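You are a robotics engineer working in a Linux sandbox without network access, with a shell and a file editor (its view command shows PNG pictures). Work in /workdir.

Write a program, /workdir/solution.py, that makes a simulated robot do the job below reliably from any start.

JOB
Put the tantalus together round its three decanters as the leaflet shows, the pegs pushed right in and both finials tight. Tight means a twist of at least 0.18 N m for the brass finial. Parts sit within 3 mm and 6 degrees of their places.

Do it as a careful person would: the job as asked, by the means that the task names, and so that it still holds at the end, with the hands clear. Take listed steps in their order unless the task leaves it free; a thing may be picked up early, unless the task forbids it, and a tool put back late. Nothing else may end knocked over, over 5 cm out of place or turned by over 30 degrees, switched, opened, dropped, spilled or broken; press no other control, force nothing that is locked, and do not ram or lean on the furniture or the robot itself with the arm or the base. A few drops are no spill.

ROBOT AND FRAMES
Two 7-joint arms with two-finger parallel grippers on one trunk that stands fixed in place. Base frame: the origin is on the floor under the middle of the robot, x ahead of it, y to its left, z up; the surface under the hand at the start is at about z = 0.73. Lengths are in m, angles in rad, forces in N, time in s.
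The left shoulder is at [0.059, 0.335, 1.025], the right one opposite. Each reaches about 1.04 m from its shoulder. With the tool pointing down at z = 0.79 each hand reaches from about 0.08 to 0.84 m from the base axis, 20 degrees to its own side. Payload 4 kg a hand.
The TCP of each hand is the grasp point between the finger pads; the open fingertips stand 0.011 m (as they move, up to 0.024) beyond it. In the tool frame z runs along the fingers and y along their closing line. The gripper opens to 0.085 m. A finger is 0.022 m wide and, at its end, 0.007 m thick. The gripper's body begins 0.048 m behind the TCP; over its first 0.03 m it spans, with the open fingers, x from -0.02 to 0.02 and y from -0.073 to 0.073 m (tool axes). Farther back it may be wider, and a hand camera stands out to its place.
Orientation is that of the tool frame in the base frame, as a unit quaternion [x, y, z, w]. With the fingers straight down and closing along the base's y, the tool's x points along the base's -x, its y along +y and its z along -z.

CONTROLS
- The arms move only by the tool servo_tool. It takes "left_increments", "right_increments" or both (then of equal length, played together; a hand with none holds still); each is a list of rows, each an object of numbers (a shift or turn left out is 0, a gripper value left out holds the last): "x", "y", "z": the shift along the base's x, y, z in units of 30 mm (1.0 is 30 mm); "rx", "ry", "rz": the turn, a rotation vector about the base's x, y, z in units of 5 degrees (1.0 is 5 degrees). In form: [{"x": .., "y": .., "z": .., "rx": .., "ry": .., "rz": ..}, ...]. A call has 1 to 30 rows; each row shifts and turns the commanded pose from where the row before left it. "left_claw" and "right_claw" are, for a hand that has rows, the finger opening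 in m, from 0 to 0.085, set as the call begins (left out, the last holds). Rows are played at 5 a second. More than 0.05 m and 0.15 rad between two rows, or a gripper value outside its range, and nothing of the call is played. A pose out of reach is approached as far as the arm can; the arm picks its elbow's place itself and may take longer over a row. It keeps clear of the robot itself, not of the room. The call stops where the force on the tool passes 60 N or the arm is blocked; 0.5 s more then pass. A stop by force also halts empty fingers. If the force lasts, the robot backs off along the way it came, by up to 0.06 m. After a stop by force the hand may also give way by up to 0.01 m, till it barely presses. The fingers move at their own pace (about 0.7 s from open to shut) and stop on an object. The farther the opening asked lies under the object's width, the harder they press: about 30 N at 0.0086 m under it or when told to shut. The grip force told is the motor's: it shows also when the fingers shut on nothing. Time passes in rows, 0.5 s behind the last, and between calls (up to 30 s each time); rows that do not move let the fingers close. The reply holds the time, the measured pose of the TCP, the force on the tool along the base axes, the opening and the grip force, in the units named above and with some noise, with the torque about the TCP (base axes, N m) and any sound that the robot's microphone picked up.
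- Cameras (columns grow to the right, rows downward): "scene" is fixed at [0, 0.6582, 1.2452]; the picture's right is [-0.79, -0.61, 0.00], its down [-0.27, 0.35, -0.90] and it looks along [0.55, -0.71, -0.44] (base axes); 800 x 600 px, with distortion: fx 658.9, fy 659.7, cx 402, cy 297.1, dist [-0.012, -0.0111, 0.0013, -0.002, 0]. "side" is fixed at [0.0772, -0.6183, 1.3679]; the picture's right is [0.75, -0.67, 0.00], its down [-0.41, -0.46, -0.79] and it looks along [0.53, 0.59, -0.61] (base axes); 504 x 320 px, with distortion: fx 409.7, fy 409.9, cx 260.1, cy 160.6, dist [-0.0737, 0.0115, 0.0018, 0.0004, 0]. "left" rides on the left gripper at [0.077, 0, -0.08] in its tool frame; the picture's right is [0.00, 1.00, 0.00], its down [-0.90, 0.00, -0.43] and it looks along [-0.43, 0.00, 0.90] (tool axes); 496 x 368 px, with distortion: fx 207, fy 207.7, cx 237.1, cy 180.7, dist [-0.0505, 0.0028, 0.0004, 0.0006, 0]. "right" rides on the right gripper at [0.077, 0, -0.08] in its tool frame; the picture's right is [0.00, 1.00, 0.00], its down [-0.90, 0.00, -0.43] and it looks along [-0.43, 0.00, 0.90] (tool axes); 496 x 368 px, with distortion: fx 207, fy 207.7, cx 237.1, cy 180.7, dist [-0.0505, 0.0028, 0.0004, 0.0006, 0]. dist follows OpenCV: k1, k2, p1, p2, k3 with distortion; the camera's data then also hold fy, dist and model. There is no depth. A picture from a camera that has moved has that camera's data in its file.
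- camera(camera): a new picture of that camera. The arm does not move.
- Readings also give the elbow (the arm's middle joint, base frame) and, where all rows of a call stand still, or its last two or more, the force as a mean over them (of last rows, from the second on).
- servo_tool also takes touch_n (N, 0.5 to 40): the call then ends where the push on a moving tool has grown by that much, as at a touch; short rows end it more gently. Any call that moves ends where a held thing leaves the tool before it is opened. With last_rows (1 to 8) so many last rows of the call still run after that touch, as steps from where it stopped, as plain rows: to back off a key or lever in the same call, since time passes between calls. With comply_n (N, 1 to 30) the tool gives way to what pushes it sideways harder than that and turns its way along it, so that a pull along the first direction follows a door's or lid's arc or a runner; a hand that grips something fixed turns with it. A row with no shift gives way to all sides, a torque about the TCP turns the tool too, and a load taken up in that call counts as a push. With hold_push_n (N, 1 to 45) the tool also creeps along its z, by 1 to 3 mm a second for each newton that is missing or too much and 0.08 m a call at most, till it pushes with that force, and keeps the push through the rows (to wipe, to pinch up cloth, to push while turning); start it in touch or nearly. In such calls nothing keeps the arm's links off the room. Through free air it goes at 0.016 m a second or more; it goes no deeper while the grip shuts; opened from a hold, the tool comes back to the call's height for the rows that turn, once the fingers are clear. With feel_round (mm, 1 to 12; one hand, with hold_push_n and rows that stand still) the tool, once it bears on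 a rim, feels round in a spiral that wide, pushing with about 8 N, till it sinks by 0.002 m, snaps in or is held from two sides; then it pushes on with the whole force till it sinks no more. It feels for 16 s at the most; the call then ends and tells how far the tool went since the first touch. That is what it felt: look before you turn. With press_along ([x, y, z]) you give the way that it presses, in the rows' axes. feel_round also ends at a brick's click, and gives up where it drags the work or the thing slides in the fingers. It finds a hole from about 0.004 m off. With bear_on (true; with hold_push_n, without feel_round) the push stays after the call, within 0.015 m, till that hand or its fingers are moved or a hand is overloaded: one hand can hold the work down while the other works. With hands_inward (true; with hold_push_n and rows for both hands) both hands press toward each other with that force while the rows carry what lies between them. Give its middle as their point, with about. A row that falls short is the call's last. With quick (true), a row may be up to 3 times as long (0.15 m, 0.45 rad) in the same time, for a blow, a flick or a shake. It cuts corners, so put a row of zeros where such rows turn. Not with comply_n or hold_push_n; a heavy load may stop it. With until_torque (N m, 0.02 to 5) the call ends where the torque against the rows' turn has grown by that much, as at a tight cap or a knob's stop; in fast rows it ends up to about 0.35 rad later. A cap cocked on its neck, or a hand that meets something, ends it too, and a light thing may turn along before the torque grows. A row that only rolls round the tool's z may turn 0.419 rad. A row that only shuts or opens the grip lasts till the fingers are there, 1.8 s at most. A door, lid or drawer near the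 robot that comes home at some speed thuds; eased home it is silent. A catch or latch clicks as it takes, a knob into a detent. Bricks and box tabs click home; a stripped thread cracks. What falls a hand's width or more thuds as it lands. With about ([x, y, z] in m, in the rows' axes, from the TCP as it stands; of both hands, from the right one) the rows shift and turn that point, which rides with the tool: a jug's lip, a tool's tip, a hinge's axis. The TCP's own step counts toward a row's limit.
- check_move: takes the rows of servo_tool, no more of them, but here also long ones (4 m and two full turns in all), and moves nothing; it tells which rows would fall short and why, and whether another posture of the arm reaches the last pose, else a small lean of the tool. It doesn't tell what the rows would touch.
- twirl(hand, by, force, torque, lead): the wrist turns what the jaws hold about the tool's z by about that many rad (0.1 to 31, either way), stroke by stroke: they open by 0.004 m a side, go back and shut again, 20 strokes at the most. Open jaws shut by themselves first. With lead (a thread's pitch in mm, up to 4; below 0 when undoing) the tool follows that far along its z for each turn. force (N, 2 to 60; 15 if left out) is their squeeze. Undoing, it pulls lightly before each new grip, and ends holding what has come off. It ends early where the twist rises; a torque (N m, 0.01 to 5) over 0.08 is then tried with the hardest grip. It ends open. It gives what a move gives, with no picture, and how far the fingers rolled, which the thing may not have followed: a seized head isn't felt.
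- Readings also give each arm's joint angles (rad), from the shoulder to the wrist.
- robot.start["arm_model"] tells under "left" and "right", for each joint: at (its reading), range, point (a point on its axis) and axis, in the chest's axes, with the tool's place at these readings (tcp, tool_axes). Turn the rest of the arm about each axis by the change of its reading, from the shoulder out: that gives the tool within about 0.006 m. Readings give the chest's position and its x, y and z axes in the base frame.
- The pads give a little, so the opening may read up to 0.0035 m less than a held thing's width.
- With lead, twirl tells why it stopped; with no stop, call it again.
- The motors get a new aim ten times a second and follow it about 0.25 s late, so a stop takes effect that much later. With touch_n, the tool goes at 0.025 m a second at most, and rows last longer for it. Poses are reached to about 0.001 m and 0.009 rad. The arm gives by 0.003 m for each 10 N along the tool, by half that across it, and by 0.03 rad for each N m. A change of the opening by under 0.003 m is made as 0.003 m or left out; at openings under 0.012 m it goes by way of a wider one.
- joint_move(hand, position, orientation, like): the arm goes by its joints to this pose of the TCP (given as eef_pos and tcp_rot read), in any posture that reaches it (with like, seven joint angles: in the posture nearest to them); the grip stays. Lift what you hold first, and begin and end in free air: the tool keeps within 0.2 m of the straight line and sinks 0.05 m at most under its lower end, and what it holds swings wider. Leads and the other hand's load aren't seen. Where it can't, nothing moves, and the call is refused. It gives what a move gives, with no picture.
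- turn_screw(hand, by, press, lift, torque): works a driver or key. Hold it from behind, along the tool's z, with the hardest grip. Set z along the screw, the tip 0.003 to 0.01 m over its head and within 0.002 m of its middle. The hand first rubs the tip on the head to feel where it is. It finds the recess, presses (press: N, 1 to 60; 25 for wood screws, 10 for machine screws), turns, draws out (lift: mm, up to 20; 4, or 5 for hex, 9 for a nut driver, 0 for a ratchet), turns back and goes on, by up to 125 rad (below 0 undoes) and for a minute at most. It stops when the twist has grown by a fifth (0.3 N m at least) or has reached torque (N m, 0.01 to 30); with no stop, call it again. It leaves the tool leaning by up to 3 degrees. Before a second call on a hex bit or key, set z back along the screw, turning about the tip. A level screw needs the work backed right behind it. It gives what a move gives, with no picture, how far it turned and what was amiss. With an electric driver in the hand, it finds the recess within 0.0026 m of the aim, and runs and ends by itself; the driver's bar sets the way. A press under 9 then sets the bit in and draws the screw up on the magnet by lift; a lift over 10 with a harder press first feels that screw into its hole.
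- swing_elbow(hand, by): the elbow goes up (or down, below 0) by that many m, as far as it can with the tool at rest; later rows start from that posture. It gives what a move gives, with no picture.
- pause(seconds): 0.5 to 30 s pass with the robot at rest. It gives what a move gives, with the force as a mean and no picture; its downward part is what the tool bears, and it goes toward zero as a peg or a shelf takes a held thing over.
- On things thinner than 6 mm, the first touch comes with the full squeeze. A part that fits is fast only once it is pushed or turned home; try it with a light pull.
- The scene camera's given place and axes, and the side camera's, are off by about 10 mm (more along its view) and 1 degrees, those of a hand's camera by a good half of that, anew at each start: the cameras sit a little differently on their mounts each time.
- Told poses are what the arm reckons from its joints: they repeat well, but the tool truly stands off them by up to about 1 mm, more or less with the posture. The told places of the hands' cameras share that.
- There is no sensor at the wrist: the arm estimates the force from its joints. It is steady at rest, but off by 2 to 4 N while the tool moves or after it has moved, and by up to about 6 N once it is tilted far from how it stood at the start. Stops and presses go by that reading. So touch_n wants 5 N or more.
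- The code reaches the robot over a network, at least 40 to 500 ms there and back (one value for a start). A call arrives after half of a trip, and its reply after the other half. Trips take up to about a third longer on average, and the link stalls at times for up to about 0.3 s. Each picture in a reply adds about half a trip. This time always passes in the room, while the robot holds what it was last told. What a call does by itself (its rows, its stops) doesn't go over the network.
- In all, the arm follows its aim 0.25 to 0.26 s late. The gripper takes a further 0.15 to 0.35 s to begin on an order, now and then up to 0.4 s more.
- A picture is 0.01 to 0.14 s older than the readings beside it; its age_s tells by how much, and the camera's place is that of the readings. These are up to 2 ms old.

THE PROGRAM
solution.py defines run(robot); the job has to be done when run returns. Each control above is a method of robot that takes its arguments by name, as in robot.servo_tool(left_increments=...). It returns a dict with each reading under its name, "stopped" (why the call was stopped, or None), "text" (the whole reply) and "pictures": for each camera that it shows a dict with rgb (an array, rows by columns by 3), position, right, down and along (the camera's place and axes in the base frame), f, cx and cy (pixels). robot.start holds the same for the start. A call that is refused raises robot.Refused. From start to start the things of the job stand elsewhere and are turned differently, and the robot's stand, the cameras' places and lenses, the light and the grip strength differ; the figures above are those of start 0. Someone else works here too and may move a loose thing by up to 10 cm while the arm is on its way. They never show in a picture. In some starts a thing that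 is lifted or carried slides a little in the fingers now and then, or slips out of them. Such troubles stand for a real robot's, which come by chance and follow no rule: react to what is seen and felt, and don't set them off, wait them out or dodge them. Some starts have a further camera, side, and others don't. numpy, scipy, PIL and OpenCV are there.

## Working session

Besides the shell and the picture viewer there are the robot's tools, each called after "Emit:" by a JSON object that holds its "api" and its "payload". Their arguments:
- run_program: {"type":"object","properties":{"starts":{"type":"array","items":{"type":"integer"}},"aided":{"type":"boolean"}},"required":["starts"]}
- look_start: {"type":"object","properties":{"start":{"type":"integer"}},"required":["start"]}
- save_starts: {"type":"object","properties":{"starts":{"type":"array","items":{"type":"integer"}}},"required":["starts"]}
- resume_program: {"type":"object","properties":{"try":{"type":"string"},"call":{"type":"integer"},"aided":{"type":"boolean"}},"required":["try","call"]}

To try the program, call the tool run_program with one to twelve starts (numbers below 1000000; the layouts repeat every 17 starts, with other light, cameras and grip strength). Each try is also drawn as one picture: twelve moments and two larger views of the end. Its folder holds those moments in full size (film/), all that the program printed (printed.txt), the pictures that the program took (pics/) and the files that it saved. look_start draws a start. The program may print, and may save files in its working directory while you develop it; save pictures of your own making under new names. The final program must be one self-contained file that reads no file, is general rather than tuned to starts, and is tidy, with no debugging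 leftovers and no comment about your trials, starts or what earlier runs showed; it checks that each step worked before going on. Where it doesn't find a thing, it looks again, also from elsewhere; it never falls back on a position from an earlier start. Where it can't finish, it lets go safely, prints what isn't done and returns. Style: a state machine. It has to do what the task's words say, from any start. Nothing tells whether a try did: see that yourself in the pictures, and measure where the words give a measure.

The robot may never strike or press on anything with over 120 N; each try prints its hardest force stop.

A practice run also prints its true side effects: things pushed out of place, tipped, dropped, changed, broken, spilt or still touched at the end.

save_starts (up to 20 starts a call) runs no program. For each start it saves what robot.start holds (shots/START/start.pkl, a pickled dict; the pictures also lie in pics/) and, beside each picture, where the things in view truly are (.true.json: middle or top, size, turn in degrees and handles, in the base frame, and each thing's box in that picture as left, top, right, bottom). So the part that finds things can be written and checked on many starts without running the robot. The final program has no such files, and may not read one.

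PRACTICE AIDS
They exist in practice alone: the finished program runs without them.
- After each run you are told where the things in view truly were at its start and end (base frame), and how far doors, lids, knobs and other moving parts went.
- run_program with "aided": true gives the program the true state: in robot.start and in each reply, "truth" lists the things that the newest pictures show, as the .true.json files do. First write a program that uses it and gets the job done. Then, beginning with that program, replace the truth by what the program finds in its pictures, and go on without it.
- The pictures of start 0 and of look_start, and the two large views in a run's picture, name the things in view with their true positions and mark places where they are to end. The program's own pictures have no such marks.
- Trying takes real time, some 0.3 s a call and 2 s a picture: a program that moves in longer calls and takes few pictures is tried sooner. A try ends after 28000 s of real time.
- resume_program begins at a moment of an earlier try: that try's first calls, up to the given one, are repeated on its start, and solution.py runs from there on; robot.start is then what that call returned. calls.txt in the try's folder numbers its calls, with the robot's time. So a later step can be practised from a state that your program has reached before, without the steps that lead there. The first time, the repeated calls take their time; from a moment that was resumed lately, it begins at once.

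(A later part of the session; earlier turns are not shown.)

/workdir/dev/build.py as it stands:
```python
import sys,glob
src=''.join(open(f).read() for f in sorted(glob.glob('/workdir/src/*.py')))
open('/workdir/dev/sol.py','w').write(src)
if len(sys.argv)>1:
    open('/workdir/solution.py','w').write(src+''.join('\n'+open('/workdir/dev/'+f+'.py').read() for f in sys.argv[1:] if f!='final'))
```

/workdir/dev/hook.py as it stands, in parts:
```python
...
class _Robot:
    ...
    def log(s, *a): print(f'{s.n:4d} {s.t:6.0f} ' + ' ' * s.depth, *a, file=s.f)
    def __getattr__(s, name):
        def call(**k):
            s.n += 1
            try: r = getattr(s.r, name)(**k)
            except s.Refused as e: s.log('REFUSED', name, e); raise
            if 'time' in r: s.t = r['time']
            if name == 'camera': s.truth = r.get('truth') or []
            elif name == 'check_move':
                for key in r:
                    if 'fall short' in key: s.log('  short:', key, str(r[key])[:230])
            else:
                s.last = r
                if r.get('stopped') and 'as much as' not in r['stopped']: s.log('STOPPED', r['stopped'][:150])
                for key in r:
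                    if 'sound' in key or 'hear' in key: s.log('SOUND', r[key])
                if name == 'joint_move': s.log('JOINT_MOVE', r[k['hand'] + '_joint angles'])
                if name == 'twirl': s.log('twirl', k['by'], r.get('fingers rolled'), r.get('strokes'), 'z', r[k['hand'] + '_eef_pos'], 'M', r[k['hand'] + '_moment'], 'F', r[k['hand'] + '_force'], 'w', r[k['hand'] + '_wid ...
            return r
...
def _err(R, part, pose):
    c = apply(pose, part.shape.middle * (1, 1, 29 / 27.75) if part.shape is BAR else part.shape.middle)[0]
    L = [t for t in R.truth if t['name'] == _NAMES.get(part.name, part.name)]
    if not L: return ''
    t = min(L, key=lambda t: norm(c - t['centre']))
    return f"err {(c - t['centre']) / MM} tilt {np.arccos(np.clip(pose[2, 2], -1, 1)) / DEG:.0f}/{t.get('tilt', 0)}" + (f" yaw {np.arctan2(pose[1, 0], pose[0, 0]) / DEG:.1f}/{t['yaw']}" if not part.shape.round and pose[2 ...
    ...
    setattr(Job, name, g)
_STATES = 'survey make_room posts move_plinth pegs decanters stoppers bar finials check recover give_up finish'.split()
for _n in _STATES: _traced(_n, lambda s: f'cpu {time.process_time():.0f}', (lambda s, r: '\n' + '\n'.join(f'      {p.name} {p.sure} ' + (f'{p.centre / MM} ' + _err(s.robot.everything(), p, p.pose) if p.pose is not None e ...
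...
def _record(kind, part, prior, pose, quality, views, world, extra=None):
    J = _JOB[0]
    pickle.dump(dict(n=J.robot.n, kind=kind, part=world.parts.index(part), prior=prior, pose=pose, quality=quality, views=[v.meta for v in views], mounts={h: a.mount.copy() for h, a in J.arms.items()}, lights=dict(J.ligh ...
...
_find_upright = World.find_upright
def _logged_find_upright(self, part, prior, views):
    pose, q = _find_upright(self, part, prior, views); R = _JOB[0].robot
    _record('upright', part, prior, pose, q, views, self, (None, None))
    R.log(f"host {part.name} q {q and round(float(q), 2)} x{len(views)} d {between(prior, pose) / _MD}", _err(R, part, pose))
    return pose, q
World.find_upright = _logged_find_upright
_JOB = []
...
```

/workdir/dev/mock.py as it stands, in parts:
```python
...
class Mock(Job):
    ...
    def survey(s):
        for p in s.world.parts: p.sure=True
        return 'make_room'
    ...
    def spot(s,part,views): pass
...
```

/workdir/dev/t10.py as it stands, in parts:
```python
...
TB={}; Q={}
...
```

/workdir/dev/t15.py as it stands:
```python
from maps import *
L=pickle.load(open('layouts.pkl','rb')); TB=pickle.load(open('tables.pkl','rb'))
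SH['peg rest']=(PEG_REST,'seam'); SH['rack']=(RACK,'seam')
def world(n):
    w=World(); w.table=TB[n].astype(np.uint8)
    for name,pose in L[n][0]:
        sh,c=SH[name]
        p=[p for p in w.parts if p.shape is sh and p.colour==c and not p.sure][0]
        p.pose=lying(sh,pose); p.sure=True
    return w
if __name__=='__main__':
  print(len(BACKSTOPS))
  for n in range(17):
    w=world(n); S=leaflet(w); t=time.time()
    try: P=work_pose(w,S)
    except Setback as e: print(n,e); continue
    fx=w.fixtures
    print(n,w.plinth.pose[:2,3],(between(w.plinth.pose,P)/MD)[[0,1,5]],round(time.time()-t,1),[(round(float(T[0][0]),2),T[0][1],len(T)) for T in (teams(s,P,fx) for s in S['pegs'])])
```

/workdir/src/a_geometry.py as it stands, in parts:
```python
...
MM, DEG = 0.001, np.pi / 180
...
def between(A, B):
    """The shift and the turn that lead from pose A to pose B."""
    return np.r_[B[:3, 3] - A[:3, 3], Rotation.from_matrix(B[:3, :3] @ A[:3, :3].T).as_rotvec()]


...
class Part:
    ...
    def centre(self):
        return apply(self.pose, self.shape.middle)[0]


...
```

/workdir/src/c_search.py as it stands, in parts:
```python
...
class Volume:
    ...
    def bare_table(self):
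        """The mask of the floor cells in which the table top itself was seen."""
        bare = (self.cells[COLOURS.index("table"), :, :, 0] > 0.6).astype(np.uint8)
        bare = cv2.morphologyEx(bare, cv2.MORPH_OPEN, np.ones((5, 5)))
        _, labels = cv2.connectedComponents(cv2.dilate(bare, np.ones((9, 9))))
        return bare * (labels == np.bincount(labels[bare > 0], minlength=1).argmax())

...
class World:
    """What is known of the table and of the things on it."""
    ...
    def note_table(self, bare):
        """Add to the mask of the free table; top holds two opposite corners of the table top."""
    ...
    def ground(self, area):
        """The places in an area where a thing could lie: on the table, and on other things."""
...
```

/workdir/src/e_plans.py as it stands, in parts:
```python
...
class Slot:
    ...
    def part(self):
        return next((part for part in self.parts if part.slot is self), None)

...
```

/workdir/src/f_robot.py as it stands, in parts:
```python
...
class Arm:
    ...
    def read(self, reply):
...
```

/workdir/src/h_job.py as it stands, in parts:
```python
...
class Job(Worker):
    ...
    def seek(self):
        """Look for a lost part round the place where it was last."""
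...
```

```bash
cd /workdir && cat src/c_search.py src/d_paths.py
```

```text
# ---------------------------------------------------------------- finding the parts

CORNER, CELL, CELLS = np.array([0.1, -0.9, TABLE]), np.array([5, 5, 8]) * MM, (220, 300, 19)
FLOOR = (CORNER + CELL * grid(*map(np.arange, CELLS[:2]), [0])).reshape(*CELLS[:2], 3)


def to_cells(points):
    """The indices of the floor cells under points."""
    cells = np.round((points[..., :2] - CORNER[:2]) / CELL[:2]).astype(int)
    return tuple(np.moveaxis(cells.clip(0, np.array(CELLS[:2]) - 1), -1, 0))


def footprints(parts):
    """The mask of the floor cells that lie under parts."""
    mask = np.zeros(CELLS[:2], np.uint8)
    for part in parts:
        rows, columns = to_cells(apply(part.pose, part.shape.skin))
        cv2.fillConvexPoly(mask, cv2.convexHull(np.c_[columns, rows].astype(np.int32)), 1)
    return mask


def table_light(views):
    """The colour of the lit table top, which fills most of the space ahead of the robot."""
    points = grid(np.arange(0.5, 0.7, 0.01), np.arange(-0.5, 0.2, 0.01), [TABLE])
    found = []
    for view in views:
        pixels = view.project(points)
        found.append(view.sample(view.light, pixels[None])[0][view.shows(points, pixels)])
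    found = np.vstack(found)
    return np.median(found[found[:, 1] >= np.median(found[:, 1])], axis=0)


class Volume:
    """Cells over the table, each with how far the views agree that it shows each colour."""

    def __init__(self, views):
        self.cells = np.zeros((len(COLOURS), *CELLS), np.float16)
        for k in range(CELLS[2]):
            layer = FLOOR + Z * k * CELL[2]
            total = sum(view.sample(view.colours, view.project(layer), cv2.INTER_NEAREST)
                        / np.float32(255) for view in views)
            self.cells[..., k] = np.moveaxis(total[..., :-1] / (total[..., -1:] + 0.3), -1, 0)

    def bare_table(self):
        """The mask of the floor cells in which the table top itself was seen."""
        bare = (self.cells[COLOURS.index("table"), :, :, 0] > 0.6).astype(np.uint8)
        bare = cv2.morphologyEx(bare, cv2.MORPH_OPEN, np.ones((5, 5)))
        _, labels = cv2.connectedComponents(cv2.dilate(bare, np.ones((9, 9))))
        return bare * (labels == np.bincount(labels[bare > 0], minlength=1).argmax())

    def take_out(self, part):
        """Empty the cells that a known part accounts for."""
        near = norm(FLOOR[..., :2] - part.centre[:2], axis=-1) < norm(part.shape.half) + 0.01
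        points = FLOOR[near][:, None] + np.outer(np.arange(CELLS[2]) * CELL[2], Z)
        free = part.shape.distance(apply(inv(part.pose), points)) > 4 * MM
        self.cells[COLOURS.index(part.colour)][near] *= free

    def candidates(self, part, rest, places, count):
        """Poses, at some of the places, in which the part fills cells of its colour and no others."""
        cells = self.cells[COLOURS.index(part.colour)].astype(np.float32)
        strides = np.array(cells.strides) // cells.itemsize
        reach = np.ones([2 * int(part.shape.half.min() / CELL[0] + 1) + 1] * 2)
        low = cv2.dilate(cells[..., :7].max(-1), reach) > 0.2
        places = places[(cells[..., 12] > 0.15 if part.shape is LEAFLET else low)[to_cells(places)]]
        starts = np.round((places - CORNER) / CELL).astype(int) @ strides

        def scores(which, probes):
            filled, spilt = (cells.take(starts[which, None] + p, mode="clip") for p in probes)
            return filled.mean(1) - spilt.mean(1)

        points = [apply(rest, p) for p in part.shape.probes(part.colour)]
        points = [p[(p[:, 2] > -3 * MM) & (p[:, 2] < 0.14)] for p in points]
        ways = int(np.clip(norm(points[0][:, :2], axis=1).max() / (2 * MM), 16, 90))
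        found, chosen = [], []
        for heading in headings(part.shape, rest, ways):
            probes = [np.round(apply(heading, p) / CELL).astype(int) @ strides for p in points]
            best = np.argsort(-scores(slice(None), [p[::7] for p in probes]))[:150]
            found += [(score, places[k], heading @ rest) for score, k in zip(scores(best, probes), best)]
        for score, place, way in sorted(found, key=lambda entry: -entry[0])[:1500]:
            if score > 0.08 and len(chosen) < count and not any(
                    norm(p - place) < 0.02 and w[:, 2] @ way[:, 2] > 0 for p, w in chosen):
                chosen.append((place, way))
        return [shift(place) @ way for place, way in chosen]


def headings(shape, rest, count):
    """Turns about the vertical; a round part that stands on end needs but one."""
    count = 1 if shape.round and abs(rest[2, 2]) > 0.99 else count
    return turn(np.outer(np.arange(count) * 2 * np.pi / count, Z))


def agreement(part, pose, views, others):
    """How much of what the views show of a part, taken to be at a pose, has its colour."""
    points = apply(pose, part.shape.probes(part.colour)[0])
    total = np.zeros(len(COLOURS) + 1)
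    for view in views:
        pixels = view.project(points)
        seen = view.shows(points, pixels, others)
        total += view.sample(view.colours, pixels[None], cv2.INTER_NEAREST)[0][seen].sum(0) / 255
    return total[COLOURS.index(part.colour)] / (total[-1] + 2)


def lying(shape, pose):
    """A pose turned about the part's axis so that its y is level, where that changes nothing."""
    if not shape.round:
        return pose
    level = np.cross(Z, pose[:3, 2]) if abs(pose[2, 2]) < 0.99 else Y - pose[:3, 2] * pose[1, 2]
    result = pose.copy()
    result[:3, :2] = np.c_[np.cross(unit(level), pose[:3, 2]), unit(level)]
    return result


def at_rest(shape, pose):
    """The nearest pose in which the shape rests on the table."""
    pose = lying(shape, pose)
    rests = [rest @ spin for rest in shape.rests for spin in (UPRIGHT, turn(Z * np.pi))]
    rest = max(rests, key=lambda T: T[2, :3] @ pose[2, :3])
    level = pose[:3, :3] @ rest[:3, :3].T
    heading = np.arctan2(level[1, 0] - level[0, 1], level[0, 0] + level[1, 1])
    return shift([*apply(pose, shape.middle)[0, :2], TABLE]) @ turn(Z * heading) @ rest


def resting(shape, pose):
    """Whether a pose is one in which the shape rests on the table."""
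    return stride(between(shape.like(at_rest(shape, pose), pose), pose)) < MM


def stride(steps):
    """How far any point of a hand or a part moves, roughly, for shifts and turns."""
    return norm(steps[..., :3], axis=-1) + 0.15 * norm(steps[..., 3:], axis=-1)


ORDER = ("green", "red", "blue")
FLAT_TOPPED = (PLINTH, RACK, PEG_REST)
IN_GROOVE = shift(np.array([-47, 0, 16.3]) * MM) @ turn(Y * np.pi / 2)
GROOVES = [turn(Z * way) @ shift(Y * y * MM) @ IN_GROOVE for way in (0, np.pi) for y in (-28, 28)]
FOUND, FARTHEST = 0.35, 0.95


class World:
    """What is known of the table and of the things on it."""

    def __init__(self):
        self.plinth, self.bar = Part("plinth", PLINTH, "wood"), Part("bar", BAR, "wood")
        self.posts = [Part("post", POST, "wood") for _ in range(2)]
        self.pegs = [Part("peg", PEG, "brass") for _ in range(2)]
        self.finials = [Part("finial", FINIAL, "brass") for _ in range(2)]
        self.decanters = [Part(f"{colour} decanter", DECANTER, colour) for colour in ORDER]
        self.stoppers = [Part(f"{colour} stopper", STOPPER, colour) for colour in ORDER]
        self.peg_rest = Part("peg rest", PEG_REST, "seam")
        self.fixtures = [Part("leaflet", LEAFLET, "paper"), Part("rack", RACK, "seam"), self.peg_rest]
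        self.pieces = [self.bar, *self.posts, *self.decanters, *self.stoppers,
                       *self.pegs, *self.finials]
        self.parts = [self.plinth, *self.fixtures, *self.pieces]
        self.table, self.top = np.zeros(CELLS[:2], np.uint8), None

    def note_table(self, bare):
        """Add to the mask of the free table; top holds two opposite corners of the table top."""
        self.table |= bare
        wide = cv2.morphologyEx(self.table, cv2.MORPH_OPEN, np.ones((13, 13)))
        places = FLOOR[wide > 0]
        if not len(places):
            raise Setback("the table is not in view")
        self.top = np.array([places.min(0), places.max(0)])[:, :2]
        self.table &= self.over_table(FLOOR, 0.03)

    def over_table(self, points, margin):
        return ((points[..., :2] > self.top[0] - margin) & (points[..., :2] < self.top[1] + margin)).all(-1)

    def around(self, *left_out):
        """The things whose place is known, but for some."""
        return [part for part in self.parts if part.sure and part not in left_out]

    def loose(self):
        return [part for part in self.pieces if part.sure and not part.slot]

    def clearance(self, parts):
        """For each floor cell, the distance to parts, to unknown things and to the table's rim."""
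        free = np.pad(self.table & (1 - footprints(parts)), 1)
        return cv2.distanceTransform(free, cv2.DIST_L2, 5)[1:-1, 1:-1] * CELL[0]

    def ground(self, area):
        """The places in an area where a thing could lie: on the table, and on other things."""
        heights = np.where(self.over_table(FLOOR, 0.03), 0.0, -1.0)
        for part in self.around():
            near = footprints([part]) > 0
            local = apply(inv(part.pose), FLOOR[near] + 5 * MM * Z)
            top = np.full(len(local), part.shape.high[2] if part.shape in FLAT_TOPPED else -1)
            for x, y, radius, floor in part.shape.holes if part is self.plinth else ():
                top[norm(local[:, :2] - (x, y), axis=1) < radius] = floor
            heights[near] = np.where(part.shape.distance(local) < 0, top, heights[near])
        places = FLOOR + heights[..., None] * Z
        return places[area & (heights == 0)], places[area & (heights > 0)]

    def put(self, part, pose):
        """Note a part's pose; what is fitted to the plinth goes with it."""
        for rider in self.pieces if part is self.plinth else ():
            if rider.slot:
                rider.pose = pose @ inv(part.pose) @ rider.pose
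        part.pose, part.sure = pose, True

    def best_views(self, part, pose, views):
        """The five views that show a part at a pose best, of those that show a good deal of it."""
        points, others = apply(pose, part.shape.probes(part.colour)[0][::4]), self.around(part)
        shown = {view: view.shows(points, view.project(points), others).mean() for view in views}
        return sorted((view for view in views if shown[view] > 0.15),
                      key=lambda view: -shown[view] / norm(view.pose[:3, 3] - points.mean(0)))[:5]

    def refit(self, part, pose, views, reach=8, firmness=LEVEL, mounts=()):
        """Fit a part from a pose on; gives the new pose and how well it matches, up to 1."""
        others = self.around(part)
        flat = firmness is LEVEL and resting(part.shape, pose)
        pose, share = fit_edges(views, part.shape, pose, firmness, others, reach, mounts)
        pose = at_rest(part.shape, pose) if flat else lying(part.shape, pose)
        return pose, share * np.sqrt(min(1, 1.5 * agreement(part, pose, views, others)))

    def follow_up(self, part, views, near=LEVEL, far=LEVEL):
        """Fit a part where it is thought to be or, if that matches clearly better, farther off.

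        Cut glass shows so many edges that a free fit matches it almost anywhere.
        """
        close = self.refit(part, part.pose, views, 3, near)
        wide = self.refit(part, self.refit(part, part.pose, views, 16, far)[0], views, 3, far)
        margin = 0.08 if far is LEVEL else 0.35 if part.colour in ORDER else 0.12
        pose, quality = wide if wide[1] > close[1] + margin else close
        return part.shape.like(pose, part.pose), quality

    def find_upright(self, part, pose, views):
        """Note just where a post or a decanter stands in the plinth, if the views show that."""
        if part.shape is DECANTER:
            pose, quality = fit_mouth(views, pose, self.around(part))
        else:
            pose, quality = fit_edges(views, POST, pose, STANDING, self.around(part), 4)
        if quality > (0.25 if part.shape is DECANTER else 0.4):
            part.pose = pose

    def reorient(self, part, views):
        """Try every way in which a part can lie where it was found, and keep the best match."""
        height = max(0, apply(part.pose, part.shape.skin)[:, 2].min() - TABLE)
        place = shift([*part.centre[:2], TABLE + height * (height > 4 * MM)])
        fits = [self.refit(part, part.pose, views)]
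        for rest in part.shape.rests if part.shape in (STOPPER, FINIAL) else ():
            fits += [self.refit(part, place @ heading @ rest, views) for heading in headings(part.shape, rest, 8)]
        pose = max(fits, key=lambda fit: fit[1])[0]
        level = self.refit(part, pose, views, 4)
        propped = self.refit(part, self.refit(part, pose, views, 6, PROPPED)[0], views, 4, PROPPED)
        part.pose, quality = propped if propped[1] > level[1] + 0.1 else level
        part.sure = quality > FOUND

    def guesses(self, part, volume, area):
        """Poses that a part may be in, with their odds, the likeliest kinds first."""
        on_table, raised = self.ground(area)
        if part.shape is PEG and self.peg_rest.sure:
            yield from ((1.2, self.peg_rest.pose @ groove) for groove in GROOVES)
        if part is self.peg_rest:
            for peg in volume.candidates(self.pegs[0], IN_GROOVE, on_table, 3):
                yield from ((1.2, peg @ inv(groove)) for groove in GROOVES[:2])
        if part.pose is not None:
            yield from ((1, pose) for pose in (part.pose, *part.dropped_in))
        usual, *unusual = part.shape.rests
        kinds = [(1, usual, on_table, 5), *((0.75, rest, on_table, 3) for rest in unusual)]
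        if part in self.pieces:
            kinds += [(0.65, rest, raised, 2) for rest in part.shape.rests]
        for odds, rest, places, count in kinds:
            yield from ((odds, pose) for pose in volume.candidates(part, rest, places, count))

    def search(self, wanted, views, volume, area=FLOOR[..., 0] < FARTHEST):
        """Look for parts in an area, or all over the table; those that are found become sure."""
        for part in self.around():
            volume.take_out(part)
        for part in wanted:
            best_merit = 0
            for odds, pose in self.guesses(part, volume, area):
                if best_merit > 0.8 * odds and odds < 1:
                    break
                near = self.best_views(part, pose, views)
                pose, quality = self.refit(part, self.refit(part, pose, near)[0], near, 4)
                if quality > FOUND and odds * quality > best_merit and self.has_room(part, pose):
                    best_merit, best = odds * quality, pose
            if best_merit:
                self.put(part, part.shape.like(best, turn(Z * -np.pi / 2)) if part is self.plinth else best)
                volume.take_out(part)

    def has_room(self, part, pose):
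        """Whether a part could be at a pose without lying within another."""
        points = apply(pose, part.shape.probes(part.colour)[0])
        return all((other.shape.distance(apply(inv(other.pose), points)) < -MM).mean() < 0.15
                   for other in self.around(part, self.peg_rest))


# ---------------------------------------------------------------- reach and paths

SHOULDER, UPPER_ARM, FOREARM, WRIST = np.array([0.06, 0.335, 1.025]), 0.4208, 0.3143, 0.3095
BERTH = 20 * MM


def posture(hand, tools):
    """For tool poses: the wrist's distance and bearing from the shoulder, its bend and twist."""
    span = tools[..., :3, 3] - WRIST * tools[..., :3, 2] - SHOULDER * (1, OUTWARD[hand], 1)
    length, along = norm(span, axis=-1, keepdims=True), unit(span)
    up = unit(Z - along * along[..., 2:])
    cos = np.clip((FOREARM ** 2 + length ** 2 - UPPER_ARM ** 2) / (2 * FOREARM * length), -1, 1)
    forearm = along * cos - up * np.sqrt(1 - cos ** 2)
    x, y, z = np.einsum("...ij,...i->j...", tools[..., :3, :3], forearm)
    return (length[..., 0], np.arctan2(span[..., 1], span[..., 0]),
            np.arccos(z.clip(-1, 1)), np.arctan2(-y, -x) % (2 * np.pi))


def to_poses(states):
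    """Tool poses for states: a place, a lean about two axes and a heading."""
    lean = states[..., 3:] * (1, 1, 0)
    return shift(states[..., :3]) @ turn(states[..., 5:] * Z) @ turn(lean) @ DOWN


def wound(angle, near):
    """An angle with the whole turns added that bring it nearest to another."""
    return angle + 2 * np.pi * np.round((near - angle) / (2 * np.pi))


def to_states(hand, tools, twist=None):
    """The states of tool poses, with the heading wound as the wrist is, or would be."""
    up = -tools[..., :3, 2]
    lean = unit(np.cross(Z, up)) * np.arccos(up[..., 2:].clip(-1, 1))
    level = turn(-lean) @ tools @ DOWN
    _, bearing, _, likely = posture(hand, tools)
    heading = wound(np.arctan2(level[..., 1, 0], level[..., 0, 0]),
                    bearing + (likely if twist is None else twist))
    lean = np.einsum("...ij,...i->...j", level[..., :3, :3], lean)
    return np.concatenate([tools[..., :3, 3], lean[..., :2], heading[..., None]], -1)


def leeway(hand, states):
    """How well the arm reaches states: 1 is with ease, below 0 not at all."""
    length, bearing, bend, twist = posture(hand, to_poses(states))
    twist = wound(twist, states[..., 5] - bearing)
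    return np.minimum(1, np.min([(0.728 - length) / 0.06, (length - 0.248) / 0.07,
                                 (1.98 - bend) / 0.2, (bend - 0.25) / 0.45,
                                 (168 * DEG - abs(twist - np.pi)) / (20 * DEG)], axis=0))


def headroom(spheres, tools):
    """For each tool pose, how far the spheres that it carries stay over the table."""
    return (tools[..., 2, :3] @ spheres[:, :3].T - spheres[:, 3]).min(-1) + tools[..., 2, 3] - TABLE


def gaps(spheres, tools, obstacles):
    """For each tool pose the least gap, up to BERTH, between its spheres and the obstacles."""
    centres = apply(tools, spheres[:, :3]).reshape(-1, 3)
    radii = np.tile(spheres[:, 3], len(centres) // len(spheres))
    least = np.full(len(centres), BERTH)
    lows, highs = centres.T - radii - BERTH, centres.T + radii + BERTH
    for part in obstacles:
        skin = apply(part.pose, part.shape.skin)
        near = np.flatnonzero((lows[1] < skin[:, 1].max()) & (highs[1] > skin[:, 1].min())
                              & (lows[0] < skin[:, 0].max()) & (highs[0] > skin[:, 0].min())
                              & (lows[2] < skin[:, 2].max()))
        if len(near):
            gap = part.shape.distance(apply(inv(part.pose), centres[near])) - radii[near]
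            least[near] = np.minimum(least[near], gap)
    return least.reshape(*tools.shape[:-2], len(spheres)).min(-1)


def effort(hand, tools, ways, spheres, obstacles, least_gap=2.5 * MM):
    """The cost of tool poses from which the tool is also to go by each of some shifts.

    It grows where the arm is stretched or the room is tight, and is endless where it can't be done.
    """
    ways = [np.broadcast_to(way, tools.shape[:-2] + (3,)) for way in ways]
    states = to_states(hand, tools)
    ease = np.min([leeway(hand, states + np.concatenate([way, 0 * way], -1))
                   for way in (0 * ways[0], *ways)], axis=0)
    gap = np.where((ease > 0) & (headroom(spheres, tools) > 1.5 * MM), BERTH, -1)
    for way in (0 * ways[0], *ways, *(way / 2 for way in ways)):
        fine = gap > least_gap
        if fine.any():
            gap[fine] = np.minimum(gap[fine], gaps(spheres, shift(way[fine]) @ tools[fine], obstacles))
    return np.where(gap > least_gap, 1.5 * (1 - ease) ** 2 + 2 * (1 - gap / BERTH) ** 4, np.inf)


def waypoints(hand, start, goal):
    """States that a path between two states may go by."""
    places = [grid((0.3, 0.42, 0.54), np.arange(-0.45, 0.46, 0.15), (0.9, 1.0, 1.1))]
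    for end in (start, goal, (start + goal) / 2):
        inward = unit((SHOULDER * (1, OUTWARD[hand], 1) - end[:3]) * (1, 1, 0))
        offsets = grid((0, 0.08, 0.18), (0, 0.03, 0.07, 0.12, 0.18, 0.25))
        places.append(end[:3] + offsets @ [inward, Z])
        places.append(end[:3] - np.outer((0.04, 0.1), to_poses(end)[:3, 2]))
    turns = [start[3:], goal[3:], start[3:] * Z, goal[3:] * Z, (start[3:] + goal[3:]) / 2]
    turns = np.array(turns)[np.unique(np.round(np.array(turns) * 8), axis=0, return_index=True)[1]]
    return np.array([np.r_[place, way] for place in np.vstack(places) for way in turns])


def find_path(hand, start, goal, spheres, obstacles, bounds=None):
    """The states at the corners of a quick, clear path between two states, or None.

    The path gives things a wide berth, except in the lanes that lead from and to its ends.
    It has its corners within the bounds, which are the least and the greatest x and y.
    """
    ends = np.array([start, goal])
    least_leeway = min(leeway(hand, start) - 0.02, 0)

    def room(states):
        tools = to_poses(states)
        return np.minimum(gaps(spheres, tools, obstacles), headroom(spheres, tools))

    end_gaps = room(ends) - 1.5 * MM

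    def allowed(states):
        away = stride(states[:, None] - ends)
        lane = np.maximum(end_gaps, BERTH / 2) + 0.2 * (away - 0.15).clip(0)
        wanted = np.minimum(end_gaps + 0.2 * away, lane).min(1).clip(max=BERTH)
        fine = leeway(hand, states) >= least_leeway
        if fine.any():
            fine[fine] = room(states[fine]) >= wanted[fine]
        return fine

    def joined(a, b):
        states = np.linspace(a, b, int(stride(b - a) / (12 * MM)) + 3)
        return allowed(states[2::5]).all() and allowed(states).all()

    if joined(*ends):
        return ends
    if not allowed(ends[1:]).all():
        return None
    nodes = waypoints(hand, *ends)
    if bounds is not None:
        nodes[:, :2] = nodes[:, :2].clip(np.minimum(bounds[0], ends[:, :2].min(0)),
                                         np.maximum(bounds[1], ends[:, :2].max(0)))
    nodes = np.vstack([ends, nodes[allowed(nodes)]])
    steps = nodes[:, None] - nodes
    costs = np.hypot(norm(steps[..., :3], axis=-1), 0.25 * norm(steps[..., 3:], axis=-1)) + 0.1
    np.fill_diagonal(costs, 0)
    spent, came_from = {0: 0.0}, {}
    offers = np.full(costs.shape, np.inf)
    offers[0, 2:] = costs[0, 2:] + 1.3 * costs[2:, 1]
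    for _ in range(800):
        i, j = np.unravel_index(offers.argmin(), offers.shape)
        if np.isinf(offers[i, j]):
            break
        offers[i, j] = np.inf
        if joined(nodes[i], nodes[j]):
            spent[j], came_from[j] = spent[i] + costs[i, j], i
            offers[j] = spent[j] + costs[j] + 1.3 * costs[:, 1]
            offers[:, list(spent)] = np.inf
            if j == 1:
                path = [1]
                while path[0]:
                    path.insert(0, came_from[path[0]])
                return nodes[path]
    return None
```

```bash
cd /workdir && cat dev/mock.py dev/t10.py dev/rv.py
```

```text
from t15 import *
import traceback
class Refused(Exception): pass
class Fake:
    Refused=Refused
    def __init__(s,n):
        s.start=pickle.load(open(f'/workdir/shots/{n}/start.pkl','rb')); s.t=0; s.calls=0
        s.pose={h:toolof(s.start,h) for h in HANDS}; s.w={h:0.085 for h in HANDS}
        s.tw={h:np.pi-OUTWARD[h]*s.start[h+'_joint angles'][6] for h in HANDS}; s.want=None; s.worst=1; s.f={h:np.zeros(3) for h in HANDS}
    def reply(s,stopped=None):
        r={'stopped':stopped,'time':s.t}
        for h in HANDS:
            r[h+'_eef_pos']=s.pose[h][:3,3]; r[h+'_tcp_rot']=Rotation.from_matrix(s.pose[h][:3,:3]).as_quat(); r[h+'_width']=s.w[h]
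            r[h+'_joint angles']=[1]*6+[(np.pi-s.tw[h])*OUTWARD[h]]; r[h+'_force']=s.f[h]
        return r
    def servo_tool(s,**k):
        s.calls+=1; n=0
        for h in HANDS:
            rows=k.get(h+'_increments',[]); assert len(rows)<=30
            if h+'_increments' in k: assert rows
            t=0
            for row in rows:
                m=np.array([row.get(a,0) for a in ('x','y','z','rx','ry','rz')])*ROW_UNITS
                if norm(m[:3])>0.05 or norm(m[3:])>0.15: raise Refused(f'row {m}')
                s.pose[h]=moved(s.pose[h],m); s.tw[h]=wound(posture(h,s.pose[h])[3],s.tw[h])
                t+=max(0.2,norm(m[:3])/0.025 if 'touch_n' in k else 0)
                s.worst=min(s.worst,leeway(h,to_states(h,s.pose[h],s.tw[h])))
            n=max(n,t)
            if h+'_claw' in k: s.w[h]=k[h+'_claw'] or s.want or 0
        s.t+=n+0.8
        return s.reply()
    def check_move(s,**k):
        for v in k.values(): assert len(v)<=30
        s.t+=0.3; return {}
    def twirl(s,hand,by,**k): s.t+=by*5; s.w[hand]=0.038; return s.reply('the twist at the wrist rose to the torque asked for' if by>5 else None)
class Mock(Job):
    def __init__(s,n,verbose):
        s.n=n; super().__init__(Fake(n)); s.world=world(n); s.steps=leaflet(s.world); s.v=verbose; s.legs=[]
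    def survey(s):
        for p in s.world.parts: p.sure=True
        return 'make_room'
    def see(s,arm): s.robot.t+=0.5; return None
    def spot(s,part,views): pass
    def track(s,arm,view): pass
    def locate(s,slot,views): return slot.place(s.world.plinth.pose)
    def measure(s,slot,views):
        if slot.part.shape is FINIAL and getattr(s,'tight',0): slot.out=0
        slot.part.pose=s.locate(slot,views)@shift(Z*np.sign(slot.depth)*slot.out)
        return slot.out
    def tighten(s,slot): s.tight=1; super().tighten(slot); s.tight=0
    def check(s):
        s.look_round(s.world.plinth.centre+0.1*Z,0.2); return 'finish'
    def lower(s,arm,goal): s.slide(arm,goal,4*MM,touch_n=7)
    def push(s,arm,ahead,distance,limit,stay=None):
        d=distance-(7*MM if limit>25 or limit==20 else 6*MM if limit==22 else 0)
        s.slide(arm,shift(ahead*d)@arm.pose); s.robot.t+=d/0.002; return d,limit>21
    def take(s,arm,part,leg):
        s.robot.want=leg.width
        s.legs.append(f"{part.name.split()[-1][:3]}{arm.hand[0].upper()}{'*' if leg.stop is not None else ''}")
        if s.v: print('  take',part.name,arm.hand,(to_states(arm.hand,leg.take)/MD).round(),'->',(to_states(arm.hand,leg.leave)/MD).round(),'stop' if leg.stop is not None else '',round(s.robot.t),round(time.time()-T0))
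        try: super().take(arm,part,leg)
        finally: s.robot.want=None
    def move_plinth(s):
        s.robot.want=None; return super().move_plinth()
if __name__=='__main__':
    ns=[int(a) for a in sys.argv[1:] if a!='v']
    for n in ns:
        T0=time.time(); m=Mock(n,'v' in sys.argv)
        try: m.run()
        except Exception: traceback.print_exc(limit=-4)
        print(f'== {n}: sim {m.robot.t:.0f} s, calls {m.robot.calls}, cpu {time.time()-T0:.0f}, leeway {m.robot.worst:.2f}',' '.join(m.legs),dict(m.setbacks),flush=True)
from util import *
verbose=len(sys.argv)>1
TB={}; Q={}
for n in map(int,sys.argv[1:]) if verbose else range(17):
    V,M,truth=surveydata(n,False); colourviews(V); t=time.time(); out=[]
    w=World(); W=[v for v in V if v.tag=='survey']; vol=Volume(W); w.table=vol.bare_table()
    pose=vol.candidates(w.plinth,PLINTH.rests[0],w.ground()[0],1)[0]
    pose=PLINTH.like(pose,turn(-Z*np.pi/2))
    pose,q=w.refit(w.plinth,pose,W,12,mounts=list(M.values())); w.put(w.plinth,pose)
    print(n,'plinth',round(q,2),poseerr(w.plinth,pose,truth)[0],end=' ')
    w.search([w.fixtures[0],w.bar,*w.posts,*w.decanters],W,vol)
    pose,q=w.refit(w.plinth,pose,V,6,mounts=list(M.values())); w.put(w.plinth,pose)
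    vol=Volume(V); w.search([p for p in w.parts if not p.sure],V,vol); print('t',round(time.time()-t,1))
    TB[n]=Volume(V).bare_table()|cv2.dilate(footprints([p for p in w.around() if p.shape is not LEAFLET]),np.ones((11,11)))
    for p in w.parts:
        if not p.sure: print('    MISSING',p.name); continue
        pose,q=w.refit(p,p.pose,w.best_views(p,p.pose,V),5); w.put(p,pose); e=poseerr(p,pose,truth); Q.setdefault(p.name.split()[-1],[]).append(round(float(q),2))
        if verbose or e[1]>(2.5 if p.shape is not LEAFLET else 8): print('   ',p.name,e[0],round(q,2))
for k in Q: print(k,sorted(Q[k])[:4],np.median(Q[k]))
if not verbose: pickle.dump(TB,open('tables.pkl','wb'))
from util import *
def records(run):
    d=glob.glob(f'/workdir/runs/{run}')[0]; R=[]
    with open(d+'/fits.pkl','rb') as f:
        while True:
            try: r=pickle.load(f); r['dir']=d; R.append(r)
            except EOFError: return R
@functools.cache
def picfiles(d):
    calls=[int(l.split()[0]) for l in open(d+'/calls.txt') if l.split()[-1]=='camera']
    F=sorted((f for f in glob.glob(d+'/pics/*.png') if not os.path.basename(f).startswith('000')),key=lambda f:int(os.path.basename(f).split('_')[0]))
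    return dict(zip(calls,F))
def view(r,meta):
    n,hand,told,tool,width=meta
    f=picfiles(r['dir'])[n]; p=json.load(open(f[:-4]+'.json')); p['rgb']=cv2.imread(f)[...,::-1]
    v=View(p,r['mounts'][hand],tool,width); v.told=told; v.sort_colours(r['lights'][hand]); v.n=n; return v
def restore(r):
    w=World()
    for p,(pose,sure) in zip(w.parts,r['world']): p.pose,p.sure=pose,sure
    return w,w.parts[r['part']],[view(r,m) for m in r['views']]
def shot(r,sc=3,half=70,names=None,full=False,k=-1,gam=0.6):
    w,p,V=restore(r); p.pose=r['pose']; v=V[k]; im=canvas(v,sc,gam)
    for q in [p]+[q for q in w.around(p) if names and any(n in q.name for n in names)]:
        t=Trace(v,q.shape,q.pose,w.around(q),3)
        if len(t.local):
            o,wt=t.match(1.0); ok=(wt>0.2)&(abs(o)<0.9); dots(im,t.pixels[ok],sc,(0,255,0)); dots(im,t.pixels[~ok],sc,(255,0,255))
    im=im if full else crop(im,v,p.centre,half,sc).copy()
    cv2.putText(im,f"{r['n']} {p.name} {r['quality'] or 0:.2f}",(4,14),0,0.5,(255,255,255)); return im
def find(R,n,name=''):
    W=World(); return [r for r in R if r['n']==n and name in W.parts[r['part']].name][0]
def tile(ims,cols):
    ims=list(ims); ims+=[0*ims[0]]*(-len(ims)%cols); cv2.imwrite('/workdir/view/a.png',np.vstack([np.hstack(ims[i:i+cols]) for i in range(0,len(ims),cols)]))
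def survey_views(R,r,a,b):
    cit={}
    for q in R:
        for (n,hand,told,tool,width) in q['views']: cit[hand]=inv(tool)@told
    V=[]
    for n,f in picfiles(r['dir']).items():
        if a<=n<=b:
            hand='left' if 'left' in f else 'right'; told=camera_pose(json.load(open(f[:-4]+'.json')))
            V.append(view(r,(n,hand,told,told@inv(cit.get(hand,list(cit.values())[0])),0.085)))
    return V
if __name__=='__main__':
    R=records(sys.argv[1]); half=int(sys.argv[2]); ims=[]
    for a in sys.argv[3:]:
        n,name,*more=a.split(':'); ims.append(shot(find(R,int(n),name),sc=2 if half==0 else max(1,round(200/half)),half=half,names=more,full=half==0))
    tile(ims,min(len(ims),2 if half==0 else 4))
```

```bash
cd /workdir && cat dev/ed.py && python3 - <<'E'
import re
def rep(f,a,b):
    s=open(f).read(); assert a in s,(f,a); open(f,'w').write(s.replace(a,b))
rep('dev/hook.py',"""    pose, q = _find_upright(self, part, prior, views); R = _JOB[0].robot
    _record('upright', part, prior, pose, q, views, self, (None, None))
    R.log(f"host {part.name} q {q and round(float(q), 2)} x{len(views)} d {between(prior, pose) / _MD}", _err(R, part, pose))
    return pose, q
""","""    old = part.pose; _find_upright(self, part, prior, views); R = _JOB[0].robot; pose = part.pose
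    _record('upright', part, prior, pose, float(pose is not old), views, self, (None, None))
    R.log(f"host {part.name} {'ok' if pose is not old else 'UNSEEN'} x{len(views)} d {between(prior, pose) / _MD}", _err(R, part, pose))
""")
rep('dev/hook.py',"'survey make_room","'survey seek make_room")
rep('dev/hook.py',"""                if name == 'joint_move':""","""                if name == 'swing_elbow': s.log('SWING', k['hand'], np.round(before, 2).tolist(), '->', np.round(r[k['hand'] + '_joint angles'], 2).tolist(), 'elbow', np.round(r[k['hand'] + '_elbow'], 3).tolist(), r.get('stopped'))
                if name == 'joint_move':""")
rep('dev/hook.py',"""            s.n += 1
""","""            s.n += 1
            if name == 'swing_elbow': before = (s.last or s.start)[k['hand'] + '_joint angles']
""")
rep('dev/t15.py',"w=World(); w.table=TB[n].astype(np.uint8)","w=World(); w.note_table(TB[n].astype(np.uint8))")
rep('dev/mock.py',"[1]*6+[","[1,1,0,1,1,1]+[")
rep('dev/mock.py',"def spot(s,part,views): pass","def spot(s,part,views,within=0): pass\n    def seek(s): return s.survey()")
rep('dev/t10.py',"w.table=vol.bare_table()","w.note_table(vol.bare_table())")
rep('dev/t10.py',"w.ground()[0]","FLOOR.reshape(-1,3)")
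rep('dev/t10.py',"if not verbose: pickle.dump","if 0: pickle.dump")
E
python3 dev/build.py hook; cd dev; python3 - <<'E'
from t15 import *
for n in range(17):
    w=world(n); print(n,[ (p.name,(p.centre[:2]/MM).round()) for p in w.fixtures], (w.top/MM).round().tolist(), max(p.centre[0] for p in w.pieces).round(3))
E
```

```text
import glob
def sub(a,b,f=None):
    F=[g for g in sorted(glob.glob('/workdir/src/*.py')) if (f is None or g.split('/')[-1].startswith(f)) and a in open(g).read()]
    assert len(F)==1,(F,a)
    s=open(F[0]).read(); assert s.count(a)==1,(s.count(a),a); open(F[0],'w').write(s.replace(a,b))
0 [('leaflet', array([816.,   7.])), ('rack', array([363., 205.])), ('peg rest', array([388., -10.]))] [[290.0, -900.0], [980.0, 345.0]] 0.776
1 [('leaflet', array([976., -46.])), ('rack', array([513., 155.])), ('peg rest', array([538., -60.]))] [[430.0, -900.0], [1125.0, 300.0]] 0.81
2 [('leaflet', array([ 886., -242.])), ('rack', array([413.,  55.])), ('peg rest', array([ 438., -160.]))] [[325.0, -900.0], [1030.0, 195.0]] 0.818
3 [('leaflet', array([ 844., -175.])), ('rack', array([363., 155.])), ('peg rest', array([388., -60.]))] [[270.0, -900.0], [980.0, 305.0]] 0.731
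4 [('leaflet', array([ 955., -105.])), ('rack', array([513., 205.])), ('peg rest', array([538., -10.]))] [[435.0, -900.0], [1120.0, 345.0]] 0.84
5 [('leaflet', array([961., -94.])), ('rack', array([513., 155.])), ('peg rest', array([538., -60.]))] [[440.0, -900.0], [1125.0, 295.0]] 0.78
6 [('leaflet', array([1011., -159.])), ('rack', array([513., 155.])), ('peg rest', array([538., -60.]))] [[420.0, -900.0], [1110.0, 295.0]] 0.838
7 [('leaflet', array([897., -63.])), ('rack', array([413., 155.])), ('peg rest', array([438., -60.]))] [[325.0, -900.0], [1030.0, 320.0]] 0.751
8 [('leaflet', array([ 923., -197.])), ('rack', array([463., 155.])), ('peg rest', array([488., -60.]))] [[370.0, -900.0], [1080.0, 295.0]] 0.848
9 [('leaflet', array([836., -49.])), ('rack', array([363., 205.])), ('peg rest', array([388., -10.]))] [[290.0, -900.0], [985.0, 355.0]] 0.714
10 [('leaflet', array([938., -19.])), ('rack', array([463., 205.])), ('peg rest', array([488., -10.]))] [[390.0, -900.0], [1065.0, 345.0]] 0.793
11 [('leaflet', array([ 922., -188.])), ('rack', array([463., 155.])), ('peg rest', array([488., -60.]))] [[390.0, -900.0], [1080.0, 295.0]] 0.802
12 [('leaflet', array([ 769., -169.])), ('rack', array([313., 105.])), ('peg rest', array([ 338., -110.]))] [[230.0, -900.0], [930.0, 245.0]] 0.636
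13 [('leaflet', array([951.,  48.])), ('rack', array([463., 255.])), ('peg rest', array([488.,  40.]))] [[390.0, -900.0], [1080.0, 410.0]] 0.765
14 [('leaflet', array([848., -44.])), ('rack', array([363., 255.])), ('peg rest', array([388.,  40.]))] [[290.0, -900.0], [935.0, 410.0]] 0.663
15 [('leaflet', array([ 882., -178.])), ('rack', array([413.,  55.])), ('peg rest', array([ 438., -160.]))] [[340.0, -900.0], [1030.0, 195.0]] 0.782
16 [('leaflet', array([944., -55.])), ('rack', array([463., 155.])), ('peg rest', array([488., -60.]))] [[390.0, -900.0], [1070.0, 295.0]] 0.854
```

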